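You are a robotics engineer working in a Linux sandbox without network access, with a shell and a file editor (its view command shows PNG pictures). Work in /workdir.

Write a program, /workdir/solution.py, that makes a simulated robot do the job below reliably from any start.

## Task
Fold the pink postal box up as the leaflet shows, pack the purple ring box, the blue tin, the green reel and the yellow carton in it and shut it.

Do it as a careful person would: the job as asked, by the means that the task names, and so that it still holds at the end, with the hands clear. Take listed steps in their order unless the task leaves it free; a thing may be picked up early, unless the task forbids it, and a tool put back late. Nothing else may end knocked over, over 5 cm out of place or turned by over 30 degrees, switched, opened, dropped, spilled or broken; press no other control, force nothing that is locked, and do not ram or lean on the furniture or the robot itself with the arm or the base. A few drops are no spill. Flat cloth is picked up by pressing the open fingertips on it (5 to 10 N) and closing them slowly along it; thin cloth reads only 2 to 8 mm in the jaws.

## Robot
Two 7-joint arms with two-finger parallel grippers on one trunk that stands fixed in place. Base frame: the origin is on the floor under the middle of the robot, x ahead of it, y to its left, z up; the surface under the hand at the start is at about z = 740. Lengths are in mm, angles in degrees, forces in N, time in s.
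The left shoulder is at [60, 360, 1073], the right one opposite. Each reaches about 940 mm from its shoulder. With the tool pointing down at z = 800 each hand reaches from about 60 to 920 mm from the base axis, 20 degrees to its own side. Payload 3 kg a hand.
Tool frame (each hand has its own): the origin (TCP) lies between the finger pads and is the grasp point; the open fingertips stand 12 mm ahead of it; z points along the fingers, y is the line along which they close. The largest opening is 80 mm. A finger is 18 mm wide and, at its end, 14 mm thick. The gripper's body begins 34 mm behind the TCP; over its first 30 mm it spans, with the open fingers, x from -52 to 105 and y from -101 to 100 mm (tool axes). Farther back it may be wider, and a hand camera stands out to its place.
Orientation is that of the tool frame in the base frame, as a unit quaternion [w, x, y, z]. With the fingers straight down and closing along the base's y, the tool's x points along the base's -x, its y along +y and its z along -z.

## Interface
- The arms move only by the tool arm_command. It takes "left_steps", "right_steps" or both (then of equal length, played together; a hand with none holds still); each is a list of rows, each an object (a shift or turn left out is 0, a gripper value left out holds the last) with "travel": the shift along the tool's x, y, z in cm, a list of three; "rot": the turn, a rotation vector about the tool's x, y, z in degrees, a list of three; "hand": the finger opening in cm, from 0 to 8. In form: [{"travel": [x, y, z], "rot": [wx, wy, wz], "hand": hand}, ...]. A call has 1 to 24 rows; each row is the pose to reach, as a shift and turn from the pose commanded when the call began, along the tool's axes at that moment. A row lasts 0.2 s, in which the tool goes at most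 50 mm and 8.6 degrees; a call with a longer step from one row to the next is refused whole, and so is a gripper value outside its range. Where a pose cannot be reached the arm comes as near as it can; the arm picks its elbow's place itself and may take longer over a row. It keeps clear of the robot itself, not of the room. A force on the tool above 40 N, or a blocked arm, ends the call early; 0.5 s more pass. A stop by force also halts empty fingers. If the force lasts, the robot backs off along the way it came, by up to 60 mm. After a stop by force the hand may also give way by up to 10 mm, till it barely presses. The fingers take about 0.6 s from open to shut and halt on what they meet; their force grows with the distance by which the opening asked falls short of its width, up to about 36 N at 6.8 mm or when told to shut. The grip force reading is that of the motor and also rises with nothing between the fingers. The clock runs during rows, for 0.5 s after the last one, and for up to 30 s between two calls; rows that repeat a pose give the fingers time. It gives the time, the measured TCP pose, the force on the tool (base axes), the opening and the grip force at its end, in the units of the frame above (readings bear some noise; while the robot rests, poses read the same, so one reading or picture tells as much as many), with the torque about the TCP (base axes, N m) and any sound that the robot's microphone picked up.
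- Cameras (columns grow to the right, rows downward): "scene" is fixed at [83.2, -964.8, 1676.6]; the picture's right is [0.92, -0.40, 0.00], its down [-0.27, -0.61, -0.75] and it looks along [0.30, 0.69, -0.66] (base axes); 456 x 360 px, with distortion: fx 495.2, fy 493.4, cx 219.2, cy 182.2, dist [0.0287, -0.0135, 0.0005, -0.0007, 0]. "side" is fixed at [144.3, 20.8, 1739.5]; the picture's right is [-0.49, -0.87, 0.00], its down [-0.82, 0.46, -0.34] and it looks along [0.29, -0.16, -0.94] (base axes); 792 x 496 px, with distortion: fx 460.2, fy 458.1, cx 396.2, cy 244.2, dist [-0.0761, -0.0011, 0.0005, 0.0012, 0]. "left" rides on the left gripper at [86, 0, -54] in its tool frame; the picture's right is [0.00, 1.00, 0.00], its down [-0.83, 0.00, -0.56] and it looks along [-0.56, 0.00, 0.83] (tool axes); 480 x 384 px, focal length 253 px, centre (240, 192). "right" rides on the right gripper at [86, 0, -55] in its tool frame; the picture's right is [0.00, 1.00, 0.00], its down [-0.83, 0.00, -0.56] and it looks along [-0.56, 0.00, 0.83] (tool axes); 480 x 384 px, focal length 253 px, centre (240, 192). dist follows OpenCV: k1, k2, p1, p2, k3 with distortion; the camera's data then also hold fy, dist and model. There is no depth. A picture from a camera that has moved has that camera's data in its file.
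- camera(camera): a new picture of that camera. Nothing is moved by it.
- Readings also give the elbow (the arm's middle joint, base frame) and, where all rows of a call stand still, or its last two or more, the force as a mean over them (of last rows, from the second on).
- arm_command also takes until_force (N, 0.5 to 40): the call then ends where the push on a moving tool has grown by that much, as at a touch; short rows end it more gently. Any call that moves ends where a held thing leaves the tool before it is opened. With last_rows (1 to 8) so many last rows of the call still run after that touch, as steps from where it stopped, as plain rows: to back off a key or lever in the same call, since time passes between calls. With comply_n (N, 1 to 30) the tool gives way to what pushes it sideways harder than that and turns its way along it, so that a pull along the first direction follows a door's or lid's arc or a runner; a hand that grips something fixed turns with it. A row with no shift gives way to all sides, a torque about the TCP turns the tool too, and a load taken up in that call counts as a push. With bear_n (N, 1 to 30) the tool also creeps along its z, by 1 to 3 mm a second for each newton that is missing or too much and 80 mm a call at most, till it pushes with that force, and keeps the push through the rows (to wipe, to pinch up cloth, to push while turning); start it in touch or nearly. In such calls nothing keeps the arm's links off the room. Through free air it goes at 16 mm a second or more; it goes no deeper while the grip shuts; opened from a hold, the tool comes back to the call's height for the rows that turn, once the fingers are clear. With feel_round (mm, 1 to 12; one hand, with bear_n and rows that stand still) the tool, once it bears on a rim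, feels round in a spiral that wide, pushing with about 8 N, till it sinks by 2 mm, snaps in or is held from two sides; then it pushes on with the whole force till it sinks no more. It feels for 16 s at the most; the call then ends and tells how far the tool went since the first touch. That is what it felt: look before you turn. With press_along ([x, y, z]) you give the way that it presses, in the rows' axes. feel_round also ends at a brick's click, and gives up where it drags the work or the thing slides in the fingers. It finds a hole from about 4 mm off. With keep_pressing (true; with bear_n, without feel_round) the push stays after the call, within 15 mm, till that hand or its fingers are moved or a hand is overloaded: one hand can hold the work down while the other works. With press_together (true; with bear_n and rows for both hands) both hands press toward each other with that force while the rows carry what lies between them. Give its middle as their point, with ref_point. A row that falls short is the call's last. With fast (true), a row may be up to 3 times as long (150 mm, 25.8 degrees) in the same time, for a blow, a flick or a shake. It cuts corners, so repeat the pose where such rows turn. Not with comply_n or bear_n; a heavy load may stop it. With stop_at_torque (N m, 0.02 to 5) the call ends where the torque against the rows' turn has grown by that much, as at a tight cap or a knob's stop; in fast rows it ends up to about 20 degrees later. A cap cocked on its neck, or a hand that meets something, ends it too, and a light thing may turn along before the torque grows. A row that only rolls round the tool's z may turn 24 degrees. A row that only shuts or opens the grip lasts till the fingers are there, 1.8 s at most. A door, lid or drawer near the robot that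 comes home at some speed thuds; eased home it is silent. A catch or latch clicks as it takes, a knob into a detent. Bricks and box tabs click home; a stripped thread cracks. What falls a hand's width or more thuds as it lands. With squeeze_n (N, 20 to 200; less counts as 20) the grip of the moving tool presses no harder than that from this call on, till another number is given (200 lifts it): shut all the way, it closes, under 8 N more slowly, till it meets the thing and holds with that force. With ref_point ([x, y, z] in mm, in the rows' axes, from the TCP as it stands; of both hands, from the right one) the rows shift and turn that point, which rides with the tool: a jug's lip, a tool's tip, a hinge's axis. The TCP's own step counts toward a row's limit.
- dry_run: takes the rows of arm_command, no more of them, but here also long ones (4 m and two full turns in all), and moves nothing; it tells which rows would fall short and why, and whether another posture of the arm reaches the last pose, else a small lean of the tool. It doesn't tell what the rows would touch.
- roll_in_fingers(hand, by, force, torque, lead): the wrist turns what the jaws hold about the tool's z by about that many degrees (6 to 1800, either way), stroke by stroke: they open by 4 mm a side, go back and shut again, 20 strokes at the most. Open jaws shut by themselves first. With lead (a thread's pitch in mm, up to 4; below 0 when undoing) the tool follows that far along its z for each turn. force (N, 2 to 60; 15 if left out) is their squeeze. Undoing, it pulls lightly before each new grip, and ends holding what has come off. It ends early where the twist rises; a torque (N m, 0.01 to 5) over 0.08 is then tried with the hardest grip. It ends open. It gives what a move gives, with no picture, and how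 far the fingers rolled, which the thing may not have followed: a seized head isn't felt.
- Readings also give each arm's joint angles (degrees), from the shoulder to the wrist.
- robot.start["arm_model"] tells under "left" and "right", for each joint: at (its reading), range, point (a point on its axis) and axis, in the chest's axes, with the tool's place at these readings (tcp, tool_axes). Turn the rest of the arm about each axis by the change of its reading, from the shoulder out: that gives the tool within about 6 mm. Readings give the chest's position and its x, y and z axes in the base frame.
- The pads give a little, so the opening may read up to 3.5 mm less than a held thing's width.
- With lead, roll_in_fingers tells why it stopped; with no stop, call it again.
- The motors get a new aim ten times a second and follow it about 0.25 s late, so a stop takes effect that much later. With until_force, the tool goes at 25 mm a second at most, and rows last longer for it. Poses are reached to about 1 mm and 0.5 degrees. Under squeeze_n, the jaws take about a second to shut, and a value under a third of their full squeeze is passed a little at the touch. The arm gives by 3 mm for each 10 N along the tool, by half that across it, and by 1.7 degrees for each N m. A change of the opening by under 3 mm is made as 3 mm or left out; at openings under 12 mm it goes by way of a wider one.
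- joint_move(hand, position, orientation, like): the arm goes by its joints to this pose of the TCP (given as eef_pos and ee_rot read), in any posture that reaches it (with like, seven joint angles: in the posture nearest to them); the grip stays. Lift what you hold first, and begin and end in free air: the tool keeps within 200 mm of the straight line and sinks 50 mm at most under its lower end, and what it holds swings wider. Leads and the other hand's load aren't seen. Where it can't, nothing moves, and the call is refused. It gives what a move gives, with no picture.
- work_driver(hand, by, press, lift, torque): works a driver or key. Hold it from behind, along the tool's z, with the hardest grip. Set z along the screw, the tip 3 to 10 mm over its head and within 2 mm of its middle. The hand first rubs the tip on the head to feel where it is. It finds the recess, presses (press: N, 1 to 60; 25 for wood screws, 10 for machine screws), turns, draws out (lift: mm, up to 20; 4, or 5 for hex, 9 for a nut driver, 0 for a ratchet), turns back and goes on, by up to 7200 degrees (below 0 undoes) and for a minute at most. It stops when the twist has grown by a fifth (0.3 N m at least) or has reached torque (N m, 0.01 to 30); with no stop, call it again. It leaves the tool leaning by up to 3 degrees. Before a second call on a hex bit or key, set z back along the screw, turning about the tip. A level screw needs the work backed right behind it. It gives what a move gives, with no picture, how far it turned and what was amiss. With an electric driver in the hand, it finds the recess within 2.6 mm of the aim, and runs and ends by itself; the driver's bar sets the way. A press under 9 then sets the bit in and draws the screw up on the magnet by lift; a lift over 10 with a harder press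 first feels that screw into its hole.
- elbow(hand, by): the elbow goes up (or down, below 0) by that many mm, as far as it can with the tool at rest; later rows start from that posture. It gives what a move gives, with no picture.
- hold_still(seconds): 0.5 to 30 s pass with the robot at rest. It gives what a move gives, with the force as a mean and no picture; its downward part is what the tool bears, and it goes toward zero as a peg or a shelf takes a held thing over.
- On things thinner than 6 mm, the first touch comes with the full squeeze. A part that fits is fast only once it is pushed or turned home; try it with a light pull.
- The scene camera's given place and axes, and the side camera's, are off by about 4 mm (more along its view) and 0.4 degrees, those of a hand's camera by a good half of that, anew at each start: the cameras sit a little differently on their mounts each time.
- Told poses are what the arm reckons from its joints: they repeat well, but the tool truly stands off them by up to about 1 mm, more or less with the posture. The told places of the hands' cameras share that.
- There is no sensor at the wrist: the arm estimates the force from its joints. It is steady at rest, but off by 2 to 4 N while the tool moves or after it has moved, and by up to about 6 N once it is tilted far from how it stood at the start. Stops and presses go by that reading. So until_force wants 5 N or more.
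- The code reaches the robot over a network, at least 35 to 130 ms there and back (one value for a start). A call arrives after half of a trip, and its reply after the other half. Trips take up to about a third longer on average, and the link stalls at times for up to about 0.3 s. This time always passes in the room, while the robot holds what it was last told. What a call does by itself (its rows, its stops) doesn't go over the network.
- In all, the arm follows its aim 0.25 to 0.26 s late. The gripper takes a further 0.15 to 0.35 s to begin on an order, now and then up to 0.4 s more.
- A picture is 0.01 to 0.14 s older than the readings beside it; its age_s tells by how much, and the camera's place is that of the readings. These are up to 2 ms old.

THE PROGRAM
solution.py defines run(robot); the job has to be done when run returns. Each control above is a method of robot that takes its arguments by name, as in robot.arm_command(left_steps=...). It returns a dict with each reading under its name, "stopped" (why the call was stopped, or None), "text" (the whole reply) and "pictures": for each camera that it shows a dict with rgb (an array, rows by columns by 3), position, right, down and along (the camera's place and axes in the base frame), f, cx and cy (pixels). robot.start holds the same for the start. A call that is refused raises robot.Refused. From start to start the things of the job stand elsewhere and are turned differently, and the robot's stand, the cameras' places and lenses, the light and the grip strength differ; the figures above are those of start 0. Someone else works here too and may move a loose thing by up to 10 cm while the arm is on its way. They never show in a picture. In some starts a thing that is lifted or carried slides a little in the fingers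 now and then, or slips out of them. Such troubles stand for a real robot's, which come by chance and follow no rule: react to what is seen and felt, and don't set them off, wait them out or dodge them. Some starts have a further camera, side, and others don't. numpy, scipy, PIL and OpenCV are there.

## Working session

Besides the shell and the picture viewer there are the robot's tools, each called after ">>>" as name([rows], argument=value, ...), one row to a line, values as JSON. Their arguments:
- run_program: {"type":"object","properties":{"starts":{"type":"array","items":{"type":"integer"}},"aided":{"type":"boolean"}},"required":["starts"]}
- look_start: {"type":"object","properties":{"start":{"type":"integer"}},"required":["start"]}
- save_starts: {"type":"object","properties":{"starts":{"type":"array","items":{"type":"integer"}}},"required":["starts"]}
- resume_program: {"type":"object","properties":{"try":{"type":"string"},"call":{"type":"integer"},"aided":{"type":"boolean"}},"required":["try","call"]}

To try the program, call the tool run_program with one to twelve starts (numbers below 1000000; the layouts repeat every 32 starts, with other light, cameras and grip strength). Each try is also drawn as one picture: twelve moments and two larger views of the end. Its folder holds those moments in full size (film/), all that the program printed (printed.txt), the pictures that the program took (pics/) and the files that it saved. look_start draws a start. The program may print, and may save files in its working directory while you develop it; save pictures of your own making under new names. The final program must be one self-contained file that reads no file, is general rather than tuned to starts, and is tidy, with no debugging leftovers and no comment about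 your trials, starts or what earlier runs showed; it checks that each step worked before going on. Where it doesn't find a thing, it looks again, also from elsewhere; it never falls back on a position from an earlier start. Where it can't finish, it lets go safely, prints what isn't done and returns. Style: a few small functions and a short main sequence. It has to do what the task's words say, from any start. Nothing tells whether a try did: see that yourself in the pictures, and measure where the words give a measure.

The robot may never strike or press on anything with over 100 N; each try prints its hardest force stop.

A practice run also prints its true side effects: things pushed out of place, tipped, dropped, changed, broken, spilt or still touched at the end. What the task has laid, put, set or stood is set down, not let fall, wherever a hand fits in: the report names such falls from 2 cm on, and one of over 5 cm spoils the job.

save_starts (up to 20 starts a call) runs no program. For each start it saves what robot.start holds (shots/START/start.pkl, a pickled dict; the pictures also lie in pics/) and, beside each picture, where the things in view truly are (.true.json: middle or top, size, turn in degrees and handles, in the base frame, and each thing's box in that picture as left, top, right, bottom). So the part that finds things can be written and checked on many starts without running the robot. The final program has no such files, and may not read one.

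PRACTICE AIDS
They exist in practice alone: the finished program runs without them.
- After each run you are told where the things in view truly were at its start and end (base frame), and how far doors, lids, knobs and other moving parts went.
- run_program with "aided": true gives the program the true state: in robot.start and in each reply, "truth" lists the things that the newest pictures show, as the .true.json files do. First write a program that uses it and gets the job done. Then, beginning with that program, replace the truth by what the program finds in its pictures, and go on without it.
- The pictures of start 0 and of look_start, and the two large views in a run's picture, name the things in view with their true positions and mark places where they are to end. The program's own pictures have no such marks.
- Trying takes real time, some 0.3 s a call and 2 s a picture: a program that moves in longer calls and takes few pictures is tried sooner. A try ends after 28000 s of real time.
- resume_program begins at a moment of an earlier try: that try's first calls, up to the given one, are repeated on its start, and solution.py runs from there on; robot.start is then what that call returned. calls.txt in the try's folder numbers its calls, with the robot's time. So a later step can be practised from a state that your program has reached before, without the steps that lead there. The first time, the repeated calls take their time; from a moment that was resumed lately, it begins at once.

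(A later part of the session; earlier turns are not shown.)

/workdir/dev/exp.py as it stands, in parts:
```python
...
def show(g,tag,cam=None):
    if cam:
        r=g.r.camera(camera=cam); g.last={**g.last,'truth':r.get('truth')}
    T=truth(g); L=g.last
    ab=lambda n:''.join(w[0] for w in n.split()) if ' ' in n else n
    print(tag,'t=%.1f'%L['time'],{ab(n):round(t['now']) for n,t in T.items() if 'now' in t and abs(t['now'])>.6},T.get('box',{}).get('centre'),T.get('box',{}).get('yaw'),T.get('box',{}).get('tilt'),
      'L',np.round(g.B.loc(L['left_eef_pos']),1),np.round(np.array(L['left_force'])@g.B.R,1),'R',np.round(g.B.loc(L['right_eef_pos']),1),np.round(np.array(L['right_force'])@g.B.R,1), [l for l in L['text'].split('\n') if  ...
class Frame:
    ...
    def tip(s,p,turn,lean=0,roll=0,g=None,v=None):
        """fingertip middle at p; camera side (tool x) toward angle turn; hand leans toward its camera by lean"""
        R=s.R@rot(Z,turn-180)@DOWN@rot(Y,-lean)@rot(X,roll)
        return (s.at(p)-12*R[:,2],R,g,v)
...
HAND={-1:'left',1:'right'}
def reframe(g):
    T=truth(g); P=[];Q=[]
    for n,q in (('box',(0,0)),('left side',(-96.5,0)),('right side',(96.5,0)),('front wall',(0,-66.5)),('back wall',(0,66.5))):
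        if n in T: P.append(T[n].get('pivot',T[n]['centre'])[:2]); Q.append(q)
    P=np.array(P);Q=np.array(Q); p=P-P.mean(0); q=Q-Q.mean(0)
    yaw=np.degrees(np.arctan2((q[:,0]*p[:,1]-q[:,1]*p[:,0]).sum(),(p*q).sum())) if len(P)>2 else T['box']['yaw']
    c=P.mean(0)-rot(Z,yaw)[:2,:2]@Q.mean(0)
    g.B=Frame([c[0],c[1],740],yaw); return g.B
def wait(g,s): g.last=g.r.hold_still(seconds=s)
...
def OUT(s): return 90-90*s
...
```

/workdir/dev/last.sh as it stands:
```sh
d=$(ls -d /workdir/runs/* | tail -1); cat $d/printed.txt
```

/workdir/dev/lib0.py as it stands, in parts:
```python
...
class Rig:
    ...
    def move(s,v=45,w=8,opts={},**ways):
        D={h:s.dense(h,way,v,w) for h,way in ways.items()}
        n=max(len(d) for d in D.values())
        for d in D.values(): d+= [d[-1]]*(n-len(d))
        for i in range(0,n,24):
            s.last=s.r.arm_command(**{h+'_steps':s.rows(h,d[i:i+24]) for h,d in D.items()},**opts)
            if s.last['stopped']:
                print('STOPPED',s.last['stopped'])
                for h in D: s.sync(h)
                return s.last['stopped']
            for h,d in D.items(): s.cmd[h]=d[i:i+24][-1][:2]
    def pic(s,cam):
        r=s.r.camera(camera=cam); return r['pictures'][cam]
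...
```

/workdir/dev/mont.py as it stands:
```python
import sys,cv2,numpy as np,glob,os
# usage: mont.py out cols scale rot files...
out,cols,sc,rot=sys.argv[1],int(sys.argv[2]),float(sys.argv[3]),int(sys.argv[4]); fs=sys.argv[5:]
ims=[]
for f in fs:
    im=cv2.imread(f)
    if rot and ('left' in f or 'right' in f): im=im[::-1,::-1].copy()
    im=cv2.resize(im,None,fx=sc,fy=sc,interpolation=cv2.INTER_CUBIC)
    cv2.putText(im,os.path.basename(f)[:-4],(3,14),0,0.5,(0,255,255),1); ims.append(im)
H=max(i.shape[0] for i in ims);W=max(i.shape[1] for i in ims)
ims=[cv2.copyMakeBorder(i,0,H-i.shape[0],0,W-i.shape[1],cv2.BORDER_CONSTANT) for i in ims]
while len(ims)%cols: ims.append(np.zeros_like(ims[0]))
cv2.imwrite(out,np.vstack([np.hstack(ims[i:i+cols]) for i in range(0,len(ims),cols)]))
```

>>> run_program(starts=[22], aided=true)

```text
start 22: the program ran to its end; ended at 164 s after 31 calls; force stops 0; side effects: none; picture: runs/013_start22/film.png
truly, at the start (base frame, mm): pink postal box middle [580.0, -26.0, 741.0], turned -88.0 degrees; purple ring box middle [626.0, 265.0, 755.0], turned -69.0 degrees; pink postal box inside top [581.0, -26.0, 743.0], turned -88.0 degrees; blue tin middle [763.0, 136.0, 751.0], turned -147.0 degrees; green reel middle [684.0, -227.0, 750.0], turned -128.0 degrees; yellow carton middle [505.0, -239.0, 751.0], turned 91.0 degrees; pink postal box right front ear middle [494.0, -147.0, 741.0], turned to -0.0 degrees (shut 90.0, open 0.0); pink postal box right side middle [584.0, -144.0, 741.0], turned to 0.0 degrees (shut 90.0, open 0.0); pink postal box left back ear middle [662.0, 96.0, 741.0], turned to 0.0 degrees (shut 90.0, open 0.0); pink postal box left side middle [575.0, 92.0, 741.0], turned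 to 0.0 degrees (shut 90.0, open 0.0); pink postal box left lid wing middle [749.0, 89.0, 741.0], turned to 0.0 degrees (shut 90.0, open 0.0); pink postal box right back ear middle [672.0, -140.0, 741.0], turned to 0.0 degrees (shut 90.0, open 0.0); pink postal box left front ear middle [485.0, 88.0, 741.0], turned to -0.0 degrees (shut 90.0, open 0.0); pink postal box front wall middle [491.0, -29.0, 741.0], turned to -0.0 degrees (shut 90.0, open 0.0); pink postal box wall top middle [467.0, -30.0, 741.0], turned to -0.0 degrees (shut 90.0, open 0.0); pink postal box inner wall middle [442.0, -31.0, 741.0], turned to 0.0 degrees (shut 90.0, open 0.0)
truly, at the end (base frame, mm): pink postal box middle [583.0, -27.0, 742.0], turned -88.0 degrees; purple ring box middle [626.0, 265.0, 755.0], turned -69.0 degrees; pink postal box inside top [585.0, -27.0, 743.0], turned -88.0 degrees; blue tin middle [763.0, 136.0, 751.0], turned -147.0 degrees; green reel middle [684.0, -227.0, 750.0], turned -128.0 degrees; yellow carton middle [505.0, -239.0, 751.0], turned 91.0 degrees; pink postal box left side middle [579.0, 73.0, 763.0], turned to 80.3 degrees (shut 90.0, open 0.0); pink postal box right side middle [587.0, -127.0, 763.0], turned to 79.9 degrees (shut 90.0, open 0.0); pink postal box left front ear middle [489.0, 70.0, 763.0], turned to -1.1 degrees (shut 90.0, open 0.0); pink postal box right front ear middle [497.0, -131.0, 763.0], turned to -0.3 degrees (shut 90.0, open 0.0); pink postal box right back ear middle [675.0, -124.0, 763.0], turned to -0.4 degrees (shut 90.0, open 0.0); pink postal box left back ear middle [667.0, 77.0, 763.0], turned to -1.1 degrees (shut 90.0, open 0.0); pink postal box front wall middle [495.0, -30.0, 742.0], turned to 0.0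 degrees (shut 90.0, open 0.0); pink postal box back wall middle [671.0, -23.0, 742.0], turned to -0.0 degrees (shut 90.0, open 0.0); pink postal box wall top middle [470.0, -31.0, 742.0], turned to -0.0 degrees (shut 90.0, open 0.0); pink postal box right lid wing middle [761.0, -128.0, 742.0], turned to 0.1 degrees (shut 90.0, open 0.0)
truly, parts that move: pink postal box right front ear turns from 90 (shut) to 0 (open) degrees: -0 at the start, -0.3 to -0 on the way, -0.3 at the end; pink postal box right side turns from 90 (shut) to 0 (open) degrees: 0 at the start, 0 to 134.6 on the way, 79.9 at the end; pink postal box left back ear turns from 90 (shut) to 0 (open) degrees: 0 at the start, -1.1 to 0 on the way, -1.1 at the end; pink postal box left side turns from 90 (shut) to 0 (open) degrees: 0 at the start, 0 to 135.1 on the way, 80.3 at the end; pink postal box left lid wing turns from 90 (shut) to 0 (open) degrees: 0 at the start, 0 to 0 on the way, 0 at the end; pink postal box right back ear turns from 90 (shut) to 0 (open) degrees: 0 at the start, -0.4 to 0 on the way, -0.4 at the end; pink postal box left front ear turns from 90 (shut) to 0 (open) degrees: -0 at the start, -1.1 to -0 on the way, -1.1 at the end; pink postal box front wall turns from 90 (shut) to 0 (open) degrees: -0 at the start, -0 to -0 on the way, 0 at the end
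start t=2.2 {} [580.0, -26.0, 741.0] -88.0 0 L [-278.2  -68.5  259.4] [-0.9 -0.2  0.9] R [270.6 -91.3 260.4] [-0.  -0.9 -2. ] []
lifted t=14.5 {'ls': 40} [581.0, -27.0, 741.0] -88.0 0 L [-136.5    0.5   43.7] [-9.6 -0.7  2.5] R [45.9  1.3 17.4] [ 4.3 -5.6 21.7] []
off t=17.6 {'ls': 15} [581.0, -27.0, 742.0] -88.0 0 L [-163.1    0.5  102.8] [ 0.7 -1.5  1.1] R [ 44.9  -0.6 101.1] [ 1.3 -1.7 -1.7] []
lifted t=30.6 {'rs': 42, 'ls': 15} [581.0, -27.0, 741.0] -88.0 0 L [-45.1   0.   17.5] [-2.6 -6.8 27.6] R [137.1  -0.3  44.3] [ 9.1 -2.4  1.6] []
off t=33.6 {'rs': 16, 'ls': 15} [581.0, -27.0, 742.0] -88.0 0 L [-45.2  -0.1 100.6] [ 2.8 -0.6  1.4] R [163.2   0.  103. ] [-1.5 -0.8 -0.8] []
60 t=42.3 {'rs': 58, 'ls': 55} [582.0, -28.0, 741.0] -87.0 0 L [-129.6   -0.1   42.2] [-4.8 -1.1  1. ] R [130.6   0.1  42.8] [ 4.4 -1.3  1.5] []
in t=45.2 {'ls': 133, 'rs': 134} [582.0, -27.0, 741.0] -87.0 0 L [-85.8  -0.   36.5] [-1.6 -1.5  4.3] R [85.2  0.3 36.8] [ 1.2 -0.4  2.5] []
held 0.5 t=49.0 {'ls': 71, 'rs': 71} [582.0, -27.0, 742.0] -88.0 0 L [-127.9   -0.2   41.7] [ 2.7 -1.   0.4] R [128.1   0.4  41.9] [ 0.5 -0.8 -1.9] []
in t=51.8 {'ls': 135, 'rs': 133} [583.0, -27.0, 741.0] -88.0 0 L [-85.9   0.2  35.6] [-4.8 -1.9  2.5] R [85.5  0.1 37. ] [ 1.2 -1.4  1.7] []
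held 10 t=65.1 {'ls': 80, 'rs': 79, 'lfe': -1, 'lbe': -1} [583.0, -27.0, 742.0] -88.0 0 L [-127.6   -0.4   41.8] [ 1.1 -2.4  0.1] R [127.6  -0.1  42.1] [-2.  -1.5 -0.5] []
in t=67.9 {'ls': 134, 'rs': 134, 'lfe': -1, 'lbe': -1} [583.0, -27.0, 741.0] -87.0 0 L [-85.7  -0.2  36.1] [-1.2 -1.2  4.1] R [84.9 -0.8 36.7] [ 2.  -0.6  0.5] []
held 20 t=91.2 {'ls': 80, 'rs': 79, 'lfe': -1, 'lbe': -1} [583.0, -27.0, 742.0] -87.0 0 L [-128.1   -0.5   41.7] [ 1.7 -0.2  1. ] R [128.   -0.5  42.4] [-1.1 -1.7 -0.5] []
in t=94.1 {'ls': 135, 'rs': 134, 'lfe': -1, 'lbe': -1} [583.0, -27.0, 741.0] -87.0 0 L [-85.1  -0.6  35.9] [-2.2 -0.2  3.7] R [85.4 -0.6 36.3] [ 2.3 -1.5  1. ] []
held 30 t=127.3 {'ls': 80, 'rs': 79, 'lfe': -1, 'lbe': -1} [583.0, -27.0, 742.0] -87.0 0 L [-128.1    0.2   41.5] [ 2.7 -1.   0.1] R [128.5   0.2  42.7] [-1.7 -0.7  0.1] []
in t=130.2 {'ls': 135, 'rs': 135, 'lfe': -1, 'lbe': -1} [583.0, -27.0, 741.0] -88.0 0 L [-85.   -1.   36.1] [-0.5 -3.7  5.6] R [85.1  0.6 36.4] [ 3.6  0.  -0.2] []
held 30 t=163.6 {'ls': 80, 'rs': 80, 'lfe': -1, 'lbe': -1} [583.0, -27.0, 742.0] -88.0 0 L [-128.1   -0.4   41.7] [ 1.1 -0.1 -1.5] R [127.6  -0.   42.6] [-0.5 -0.9  0. ] []
163.73403811454773
```

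```bash
bash /workdir/dev/last.sh | head -7
```

```text
start t=2.2 {} [580.0, -26.0, 741.0] -88.0 0 L [-278.2  -68.5  259.4] [-0.9 -0.2  0.9] R [270.6 -91.3 260.4] [-0.  -0.9 -2. ] []
lifted t=14.5 {'ls': 40} [581.0, -27.0, 741.0] -88.0 0 L [-136.5    0.5   43.7] [-9.6 -0.7  2.5] R [45.9  1.3 17.4] [ 4.3 -5.6 21.7] []
off t=17.6 {'ls': 15} [581.0, -27.0, 742.0] -88.0 0 L [-163.1    0.5  102.8] [ 0.7 -1.5  1.1] R [ 44.9  -0.6 101.1] [ 1.3 -1.7 -1.7] []
lifted t=30.6 {'rs': 42, 'ls': 15} [581.0, -27.0, 741.0] -88.0 0 L [-45.1   0.   17.5] [-2.6 -6.8 27.6] R [137.1  -0.3  44.3] [ 9.1 -2.4  1.6] []
off t=33.6 {'rs': 16, 'ls': 15} [581.0, -27.0, 742.0] -88.0 0 L [-45.2  -0.1 100.6] [ 2.8 -0.6  1.4] R [163.2   0.  103. ] [-1.5 -0.8 -0.8] []
60 t=42.3 {'rs': 58, 'ls': 55} [582.0, -28.0, 741.0] -87.0 0 L [-129.6   -0.1   42.2] [-4.8 -1.1  1. ] R [130.6   0.1  42.8] [ 4.4 -1.3  1.5] []
in t=45.2 {'ls': 133, 'rs': 134} [582.0, -27.0, 741.0] -87.0 0 L [-85.8  -0.   36.5] [-1.6 -1.5  4.3] R [85.2  0.3 36.8] [ 1.2 -0.4  2.5] []
```

```bash
cd /workdir
python3 - <<'E'
s=open('dev/lib0.py').read()
s=s.replace("            if s.last['stopped']:\n","""            extra=[l for l in s.last['text'].split('\\n') if not l.startswith(('time','left','right','chest')) and l.strip()]
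            if extra and not s.last['stopped']: print('NOTE',extra)
            if s.last['stopped']:\n""")
open('dev/lib0.py','w').write(s)
E
cat >> dev/exp.py <<'E'
def ear_way(B,sx,sy,top,lean=8):
    def P(e,extra=0,z=8,v=6):
        t=np.radians(e); d=np.array([-sx*np.sin(t),sy*np.cos(t)]); n=np.array([sx*np.cos(t),sy*np.sin(t)])
        sup=9*abs(n[0])+np.interp(e,(90,150),(22,14))*abs(n[1])+1.5
        p=np.array([sx*97.5,sy*63.5])+d*np.interp(e,(90,155),(38,29))+n*(sup+extra)
        return B.tip((p[0],p[1],z),OUT(sx),lean,g=0,v=v)
    return P
def fold_ears(g,sx,top=157,hold=5):
    B=reframe(g); me,other=HAND[sx],HAND[-sx]
    H=lambda z,v=None:B.tip((-sx*65,0,z),OUT(-sx),0,g=50,v=v)
    P=ear_way(B,sx,-1,top)
    g.move(**{other:[H(70),H(15,20),H(6,5),H(-1,2)],me:[P(0,15,70,45)]})
    for sy in (-1,1):
        P=ear_way(B,sx,sy,top)
        g.move(**{me:[P(0,15,70,45),P(0,15,8,20)]+[P(e,v=8) for e in np.linspace(0,top,14)]}); show(g,'ear in')
        wait(g,hold)
        g.move(**{me:[P(e,v=10) for e in np.linspace(top,80,6)]+[P(80,3,70,20)]}); show(g,'ear out')
    g.move(**{other:[H(70,20)]})
E
cat dev/lib0.py dev/exp.py > solution.py; cat >> solution.py <<'E'
def run(robot):
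    g=Rig(robot); B=reframe(g)
    g.move(**{HAND[s]:[B.tip((s*140,0,80),OUT(s),g=0)] for s in HAND})
    fold_ears(g,-1); fold_ears(g,1)
    g.move(left=[B.tip((-130,0,120),180)],right=[B.tip((130,0,120),0)]); g.pic('left'); g.pic('right'); show(g,'end','side')
E
```

```text
(no output)
```

>>> resume_program(try="runs/013_start22", call=14, aided=true)

```text
start 22: the program ran to its end; ended at 116 s after 25 calls; force stops 0; side effects: none; picture: runs/014_start22/film.png
truly, at the start (base frame, mm): pink postal box middle [580.0, -26.0, 741.0], turned -88.0 degrees; purple ring box middle [626.0, 265.0, 755.0], turned -69.0 degrees; pink postal box inside top [581.0, -26.0, 743.0], turned -88.0 degrees; blue tin middle [763.0, 136.0, 751.0], turned -147.0 degrees; green reel middle [684.0, -227.0, 750.0], turned -128.0 degrees; yellow carton middle [505.0, -239.0, 751.0], turned 91.0 degrees; pink postal box right front ear middle [494.0, -147.0, 741.0], turned to -0.0 degrees (shut 90.0, open 0.0); pink postal box right side middle [584.0, -144.0, 741.0], turned to 0.0 degrees (shut 90.0, open 0.0); pink postal box left back ear middle [662.0, 96.0, 741.0], turned to 0.0 degrees (shut 90.0, open 0.0); pink postal box left side middle [575.0, 92.0, 741.0], turned to 0.0 degrees (shut 90.0, open 0.0); pink postal box left lid wing middle [749.0, 89.0, 741.0], turned to 0.0 degrees (shut 90.0, open 0.0); pink postal box right back ear middle [672.0, -140.0, 741.0], turned to 0.0 degrees (shut 90.0, open 0.0); pink postal box left front ear middle [485.0, 88.0, 741.0], turned to -0.0 degrees (shut 90.0, open 0.0); pink postal box front wall middle [491.0, -29.0, 741.0], turned to -0.0 degrees (shut 90.0, open 0.0); pink postal box wall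 top middle [467.0, -30.0, 741.0], turned to -0.0 degrees (shut 90.0, open 0.0); pink postal box inner wall middle [442.0, -31.0, 741.0], turned to 0.0 degrees (shut 90.0, open 0.0)
truly, at the end (base frame, mm): pink postal box middle [582.0, -26.0, 742.0], turned -88.0 degrees; purple ring box middle [626.0, 265.0, 755.0], turned -69.0 degrees; pink postal box inside top [583.0, -26.0, 743.0], turned -88.0 degrees; blue tin middle [763.0, 136.0, 751.0], turned -147.0 degrees; green reel middle [684.0, -227.0, 750.0], turned -128.0 degrees; yellow carton middle [505.0, -239.0, 751.0], turned 91.0 degrees; pink postal box right side middle [587.0, -144.0, 746.0], turned to 12.4 degrees (shut 90.0, open 0.0); pink postal box left side middle [577.0, 91.0, 746.0], turned to 11.8 degrees (shut 90.0, open 0.0); pink postal box left back ear middle [664.0, 95.0, 746.0], turned to -0.8 degrees (shut 90.0, open 0.0); pink postal box right back ear middle [674.0, -140.0, 746.0], turned to -0.9 degrees (shut 90.0, open 0.0); pink postal box right front ear middle [496.0, -148.0, 746.0], turned to -0.5 degrees (shut 90.0, open 0.0); pink postal box left front ear middle [486.0, 87.0, 746.0], turned to -0.4 degrees (shut 90.0, open 0.0); pink postal box front wall middle [493.0, -30.0, 742.0], turned to 0.0 degrees (shut 90.0, open 0.0); pink postal box back wall middle [670.0, -23.0, 742.0], turned to -0.0 degrees (shut 90.0, open 0.0); pink postal box wall top middle [469.0, -31.0, 742.0], turned to -0.0 degrees (shut 90.0, open 0.0); pink postal box left lid wing middle [751.0, 89.0, 742.0], turned to 0.0 degrees (shut 90.0, open 0.0)
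truly, parts that move: pink postal box right front ear turns from 90 (shut) to 0 (open) degrees: -0 at the start, -0.8 to -0 on the way, -0.5 at the end; pink postal box right side turns from 90 (shut) to 0 (open) degrees: 0 at the start, 0 to 41.6 on the way, 12.4 at the end; pink postal box left back ear turns from 90 (shut) to 0 (open) degrees: 0 at the start, -0.9 to 0 on the way, -0.8 at the end; pink postal box left side turns from 90 (shut) to 0 (open) degrees: 0 at the start, 0 to 40.3 on the way, 11.8 at the end; pink postal box left lid wing turns from 90 (shut) to 0 (open) degrees: 0 at the start, 0 to 0 on the way, 0 at the end; pink postal box right back ear turns from 90 (shut) to 0 (open) degrees: 0 at the start, -0.9 to 0 on the way, -0.9 at the end; pink postal box left front ear turns from 90 (shut) to 0 (open) degrees: -0 at the start, -0.7 to -0 on the way, -0.4 at the end; pink postal box front wall turns from 90 (shut) to 0 (open) degrees: -0 at the start, -0 to -0 on the way, 0 at the end
ear in t=46.9 {'rs': 16, 'ls': 12, 'lfe': -1} [581.0, -26.0, 741.0] -88.0 0 L [-73.  -43.5  19.8] [ 2.5 -1.8  1. ] R [64.6  0.8 15.1] [ 2.  -1.7  9.9] []
ear out t=56.9 {'rs': 16, 'lfe': -1, 'ls': 12} [582.0, -26.0, 741.0] -88.0 0 L [-66.5 -97.5  81.8] [ 0.6 -0.5  1.2] R [64.5  1.1 15.1] [ 2.  -1.1  9.8] []
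ear in t=64.8 {'rs': 16, 'ls': 12, 'lbe': -1} [582.0, -26.0, 741.0] -88.0 0 L [-73.7  43.8  20.6] [ 1.1 -1.8  0.8] R [64.4  1.2 15.1] [ 2.2 -0.9  9.3] []
ear out t=74.1 {'rs': 16, 'lbe': -1, 'ls': 12} [582.0, -26.0, 741.0] -88.0 0 L [-66.   97.3  81.9] [ 1.  -1.   0.8] R [64.2  1.1 15.2] [ 1.7 -0.5  9.3] []
ear in t=85.6 {'ls': 12, 'rs': 12, 'rfe': -1, 'lbe': -1} [582.0, -26.0, 741.0] -88.0 0 L [-63.8   0.3  15.4] [-0.5 -2.3  8. ] R [ 73.2 -42.9  20.2] [-1.6 -0.5 -1.6] []
ear out t=94.9 {'ls': 12, 'rfe': -1, 'lbe': -1, 'rs': 12} [582.0, -26.0, 741.0] -88.0 0 L [-63.7   0.4  15.4] [-0.1 -1.6  7.3] R [ 66.  -97.1  82.1] [ 0.5 -0.9 -0.9] []
ear in t=103.1 {'ls': 12, 'rs': 12, 'rbe': -1, 'lbe': -1} [582.0, -26.0, 741.0] -88.0 0 L [-63.9   0.3  15.4] [-0.8 -2.1  8.1] R [73.8 42.7 20. ] [ 0.3 -0.  -1.6] []
ear out t=112.4 {'ls': 12, 'rbe': -1, 'lbe': -1, 'rs': 12} [582.0, -26.0, 741.0] -88.0 0 L [-63.8   0.4  15.4] [-0.8 -1.5  7.4] R [66.7 97.4 81. ] [ 0.2 -0.6 -0.1] []
end t=115.2 {'rs': 12, 'ls': 12, 'lbe': -1, 'rbe': -1} [582.0, -26.0, 742.0] -88.0 0 L [-128.9    0.5  132.2] [0.6 0.5 0. ] R [130.9  -1.1 132.1] [ 0.  -1.3 -0.6] []
```

```bash
cat /workdir/runs/013_start22/calls.txt | tr '\n' ';'
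```

```text
1 2.2 s arm_command;2 2.3 s camera;3 5.4 s arm_command;4 7.8 s arm_command;5 13.3 s arm_command;6 14.5 s arm_command;7 16.4 s arm_command;8 17.6 s arm_command;9 21.4 s arm_command;10 23.9 s arm_command;11 29.3 s arm_command;12 30.6 s arm_command;13 32.4 s arm_command;14 33.6 s arm_command;15 37.5 s arm_command;16 42.3 s arm_command;17 45.2 s arm_command;18 46.3 s hold_still;19 49.0 s arm_command;20 51.8 s arm_command;21 62.4 s hold_still;22 65.1 s arm_command;23 67.9 s arm_command;24 88.6 s hold_still;25 91.2 s arm_command;26 94.1 s arm_command;27 124.7 s hold_still;28 127.3 s arm_command;29 130.2 s arm_command;30 160.8 s hold_still;31 163.6 s arm_command;
```

>>> resume_program(try="runs/013_start22", call=22, aided=true)

```text
start 22: the program ran to its end; ended at 139 s after 23 calls; force stops 2, the hardest at 40 N; side effects: none; picture: runs/015_start22/film.png
truly, at the start (base frame, mm): pink postal box middle [580.0, -26.0, 741.0], turned -88.0 degrees; purple ring box middle [626.0, 265.0, 755.0], turned -69.0 degrees; pink postal box inside top [581.0, -26.0, 743.0], turned -88.0 degrees; blue tin middle [763.0, 136.0, 751.0], turned -147.0 degrees; green reel middle [684.0, -227.0, 750.0], turned -128.0 degrees; yellow carton middle [505.0, -239.0, 751.0], turned 91.0 degrees; pink postal box right front ear middle [494.0, -147.0, 741.0], turned to -0.0 degrees (shut 90.0, open 0.0); pink postal box right side middle [584.0, -144.0, 741.0], turned to 0.0 degrees (shut 90.0, open 0.0); pink postal box left back ear middle [662.0, 96.0, 741.0], turned to 0.0 degrees (shut 90.0, open 0.0); pink postal box left side middle [575.0, 92.0, 741.0], turned to 0.0 degrees (shut 90.0, open 0.0); pink postal box left lid wing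 middle [749.0, 89.0, 741.0], turned to 0.0 degrees (shut 90.0, open 0.0); pink postal box right back ear middle [672.0, -140.0, 741.0], turned to 0.0 degrees (shut 90.0, open 0.0); pink postal box left front ear middle [485.0, 88.0, 741.0], turned to -0.0 degrees (shut 90.0, open 0.0); pink postal box front wall middle [491.0, -29.0, 741.0], turned to -0.0 degrees (shut 90.0, open 0.0); pink postal box wall top middle [467.0, -30.0, 741.0], turned to -0.0 degrees (shut 90.0, open 0.0); pink postal box inner wall middle [442.0, -31.0, 741.0], turned to 0.0 degrees (shut 90.0, open 0.0)
truly, at the end (base frame, mm): pink postal box middle [639.0, -25.0, 742.0], turned -87.0 degrees; purple ring box middle [626.0, 265.0, 755.0], turned -69.0 degrees; pink postal box inside top [640.0, -25.0, 743.0], turned -87.0 degrees; blue tin middle [763.0, 136.0, 751.0], turned -147.0 degrees; green reel middle [685.0, -168.0, 750.0], turned -127.0 degrees; yellow carton middle [505.0, -239.0, 751.0], turned 91.0 degrees; pink postal box right front ear middle [566.0, -107.0, 767.0], turned to 59.0 degrees (shut 90.0, open 0.0); pink postal box left front ear middle [544.0, 61.0, 764.0], turned to 18.3 degrees (shut 90.0, open 0.0); pink postal box right side middle [644.0, -126.0, 763.0], turned to 79.2 degrees (shut 90.0, open 0.0); pink postal box left side middle [633.0, 75.0, 763.0], turned to 80.0 degrees (shut 90.0, open 0.0); pink postal box right back ear middle [732.0, -121.0, 763.0], turned to -0.0 degrees (shut 90.0, open 0.0); pink postal box left back ear middle [720.0, 80.0, 762.0], turned to -1.1 degrees (shut 90.0, open 0.0); pink postal box front wall middle [550.0, -31.0, 742.0], turned to 0.0 degrees (shut 90.0, open 0.0); pink postal box wall top middle [526.0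, -32.0, 742.0], turned to 1.3 degrees (shut 90.0, open 0.0); pink postal box inner wall middle [501.0, -33.0, 742.0], turned to 0.0 degrees (shut 90.0, open 0.0); pink postal box back wall middle [727.0, -20.0, 741.0], turned to -0.0 degrees (shut 90.0, open 0.0)
truly, parts that move: pink postal box right front ear turns from 90 (shut) to 0 (open) degrees: -0 at the start, -0 to 102.4 on the way, 59 at the end; pink postal box right side turns from 90 (shut) to 0 (open) degrees: 0 at the start, 0 to 134.2 on the way, 79.2 at the end; pink postal box left back ear turns from 90 (shut) to 0 (open) degrees: 0 at the start, -1.1 to 0 on the way, -1.1 at the end; pink postal box left side turns from 90 (shut) to 0 (open) degrees: 0 at the start, 0 to 135.1 on the way, 80 at the end; pink postal box left lid wing turns from 90 (shut) to 0 (open) degrees: 0 at the start, 0 to 0 on the way, 0 at the end; pink postal box right back ear turns from 90 (shut) to 0 (open) degrees: 0 at the start, 0 to 0 on the way, -0 at the end; pink postal box left front ear turns from 90 (shut) to 0 (open) degrees: -0 at the start, -0 to 18.3 on the way, 18.3 at the end; pink postal box front wall turns from 90 (shut) to 0 (open) degrees: -0 at the start, -0 to -0 on the way, 0 at the end
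ear in t=76.8 {'rs': 79, 'ls': 90, 'wt': 1, 'lbe': -1} [615.0, -64.0, 741.0] -95.0 0 L [-74.6 -42.4  20.2] [-1.2 -2.4  0.1] R [66.   1.9 15.2] [2.3 1.  7.6] []
ear out t=86.1 {'rs': 79, 'wt': 1, 'ls': 80, 'lbe': -1} [614.0, -64.0, 741.0] -95.0 0 L [-67.9 -96.9  82.1] [2.9 0.8 1.4] R [66.2  1.  14.9] [ 4.2 -1.   8.3] []
STOPPED stopped in row 24 (right hand): the force on the tool passed its limit at 40 N (the readings are from after the stop); the commanded pose is now the measured one
ear in t=91.6 {'lbe': -1, 'ls': 83, 'rs': 79, 'wt': 1} [610.0, -70.0, 741.0] -93.0 0 L [-63.1  85.5  20.2] [ 2.  -2.2  0.7] R [66.   0.2 15.4] [ 0.1 -0.5  0.6] []
NOTE ['stops so far: 1, the hardest at 40 N']
ear out t=101.7 {'lbe': -1, 'ls': 80, 'rs': 79, 'wt': 1} [613.0, -78.0, 742.0] -93.0 0 L [-66.4  97.4  81.6] [ 3.1 -0.3 -0.2] R [66.1  0.5 15.5] [ 0.4 -0.5 -1.3] []
NOTE ['stops so far: 1, the hardest at 40 N']
NOTE ['stops so far: 1, the hardest at 40 N']
NOTE ['stops so far: 1, the hardest at 40 N']
NOTE ['stops so far: 1, the hardest at 40 N']
ear in t=113.0 {'rfe': 102, 'ls': 80, 'rs': 75, 'wt': 1, 'lbe': -1} [637.0, -47.0, 741.0] -85.0 0 L [-64.3   2.1  15.4] [-1.3  1.4  6.6] R [ 74.3 -46.6  25.9] [ -0.4 -17.8   7.4] []
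NOTE ['stops so far: 1, the hardest at 40 N']
ear out t=122.3 {'ls': 80, 'rfe': 59, 'wt': 1, 'lbe': -1, 'rs': 79} [636.0, -48.0, 741.0] -84.0 0 L [-63.9   1.6  15.4] [-1.1 -0.7  7.3] R [ 68.3 -97.1  86.6] [ 0.5 -0.5 -0.3] []
STOPPED stopped in row 10 (right hand): the force on the tool passed its limit at 40 N (the readings are from after the stop); the commanded pose is now the measured one
ear in t=125.3 {'ls': 80, 'rs': 79, 'wt': 1, 'lbe': -1, 'rfe': 59} [636.0, -48.0, 742.0] -84.0 0 L [-64.1   0.8  15.4] [-0.4 -0.9 -0.2] R [126.  102.8  33.4] [-0.1  0.3 -1. ] []
NOTE ['stops so far: 2, the hardest at 40 N']
ear out t=136.1 {'rs': 79, 'ls': 80, 'wt': 1, 'rfe': 59, 'lbe': -1} [639.0, -25.0, 742.0] -87.0 0 L [-64.3   1.   15.4] [0.5 0.  0.4] R [66.4 97.2 81.1] [-0.5 -0.1 -1.3] []
NOTE ['stops so far: 2, the hardest at 40 N']
NOTE ['stops so far: 2, the hardest at 40 N']
end t=139.0 {'rfe': 59, 'lfe': 18, 'rs': 79, 'ls': 80, 'lbe': -1, 'wt': 1} [639.0, -25.0, 742.0] -87.0 0 L [-177.9  -46.3  136.1] [ 0.4 -1.3  1.2] R [ 80.  -20.3 132.3] [ 0.4 -0.2 -0.8] []
```

```bash
cd /workdir; d=$(ls -d runs/* | tail -1); tail -4 $d/calls.txt; python3 dev/mont.py pics/m.png 2 1.5 0 $(ls $d/pics/*.png | tail -3)
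```

```text
42 139.0 s arm_command
43 139.1 s camera
44 139.3 s camera
45 139.4 s camera
```

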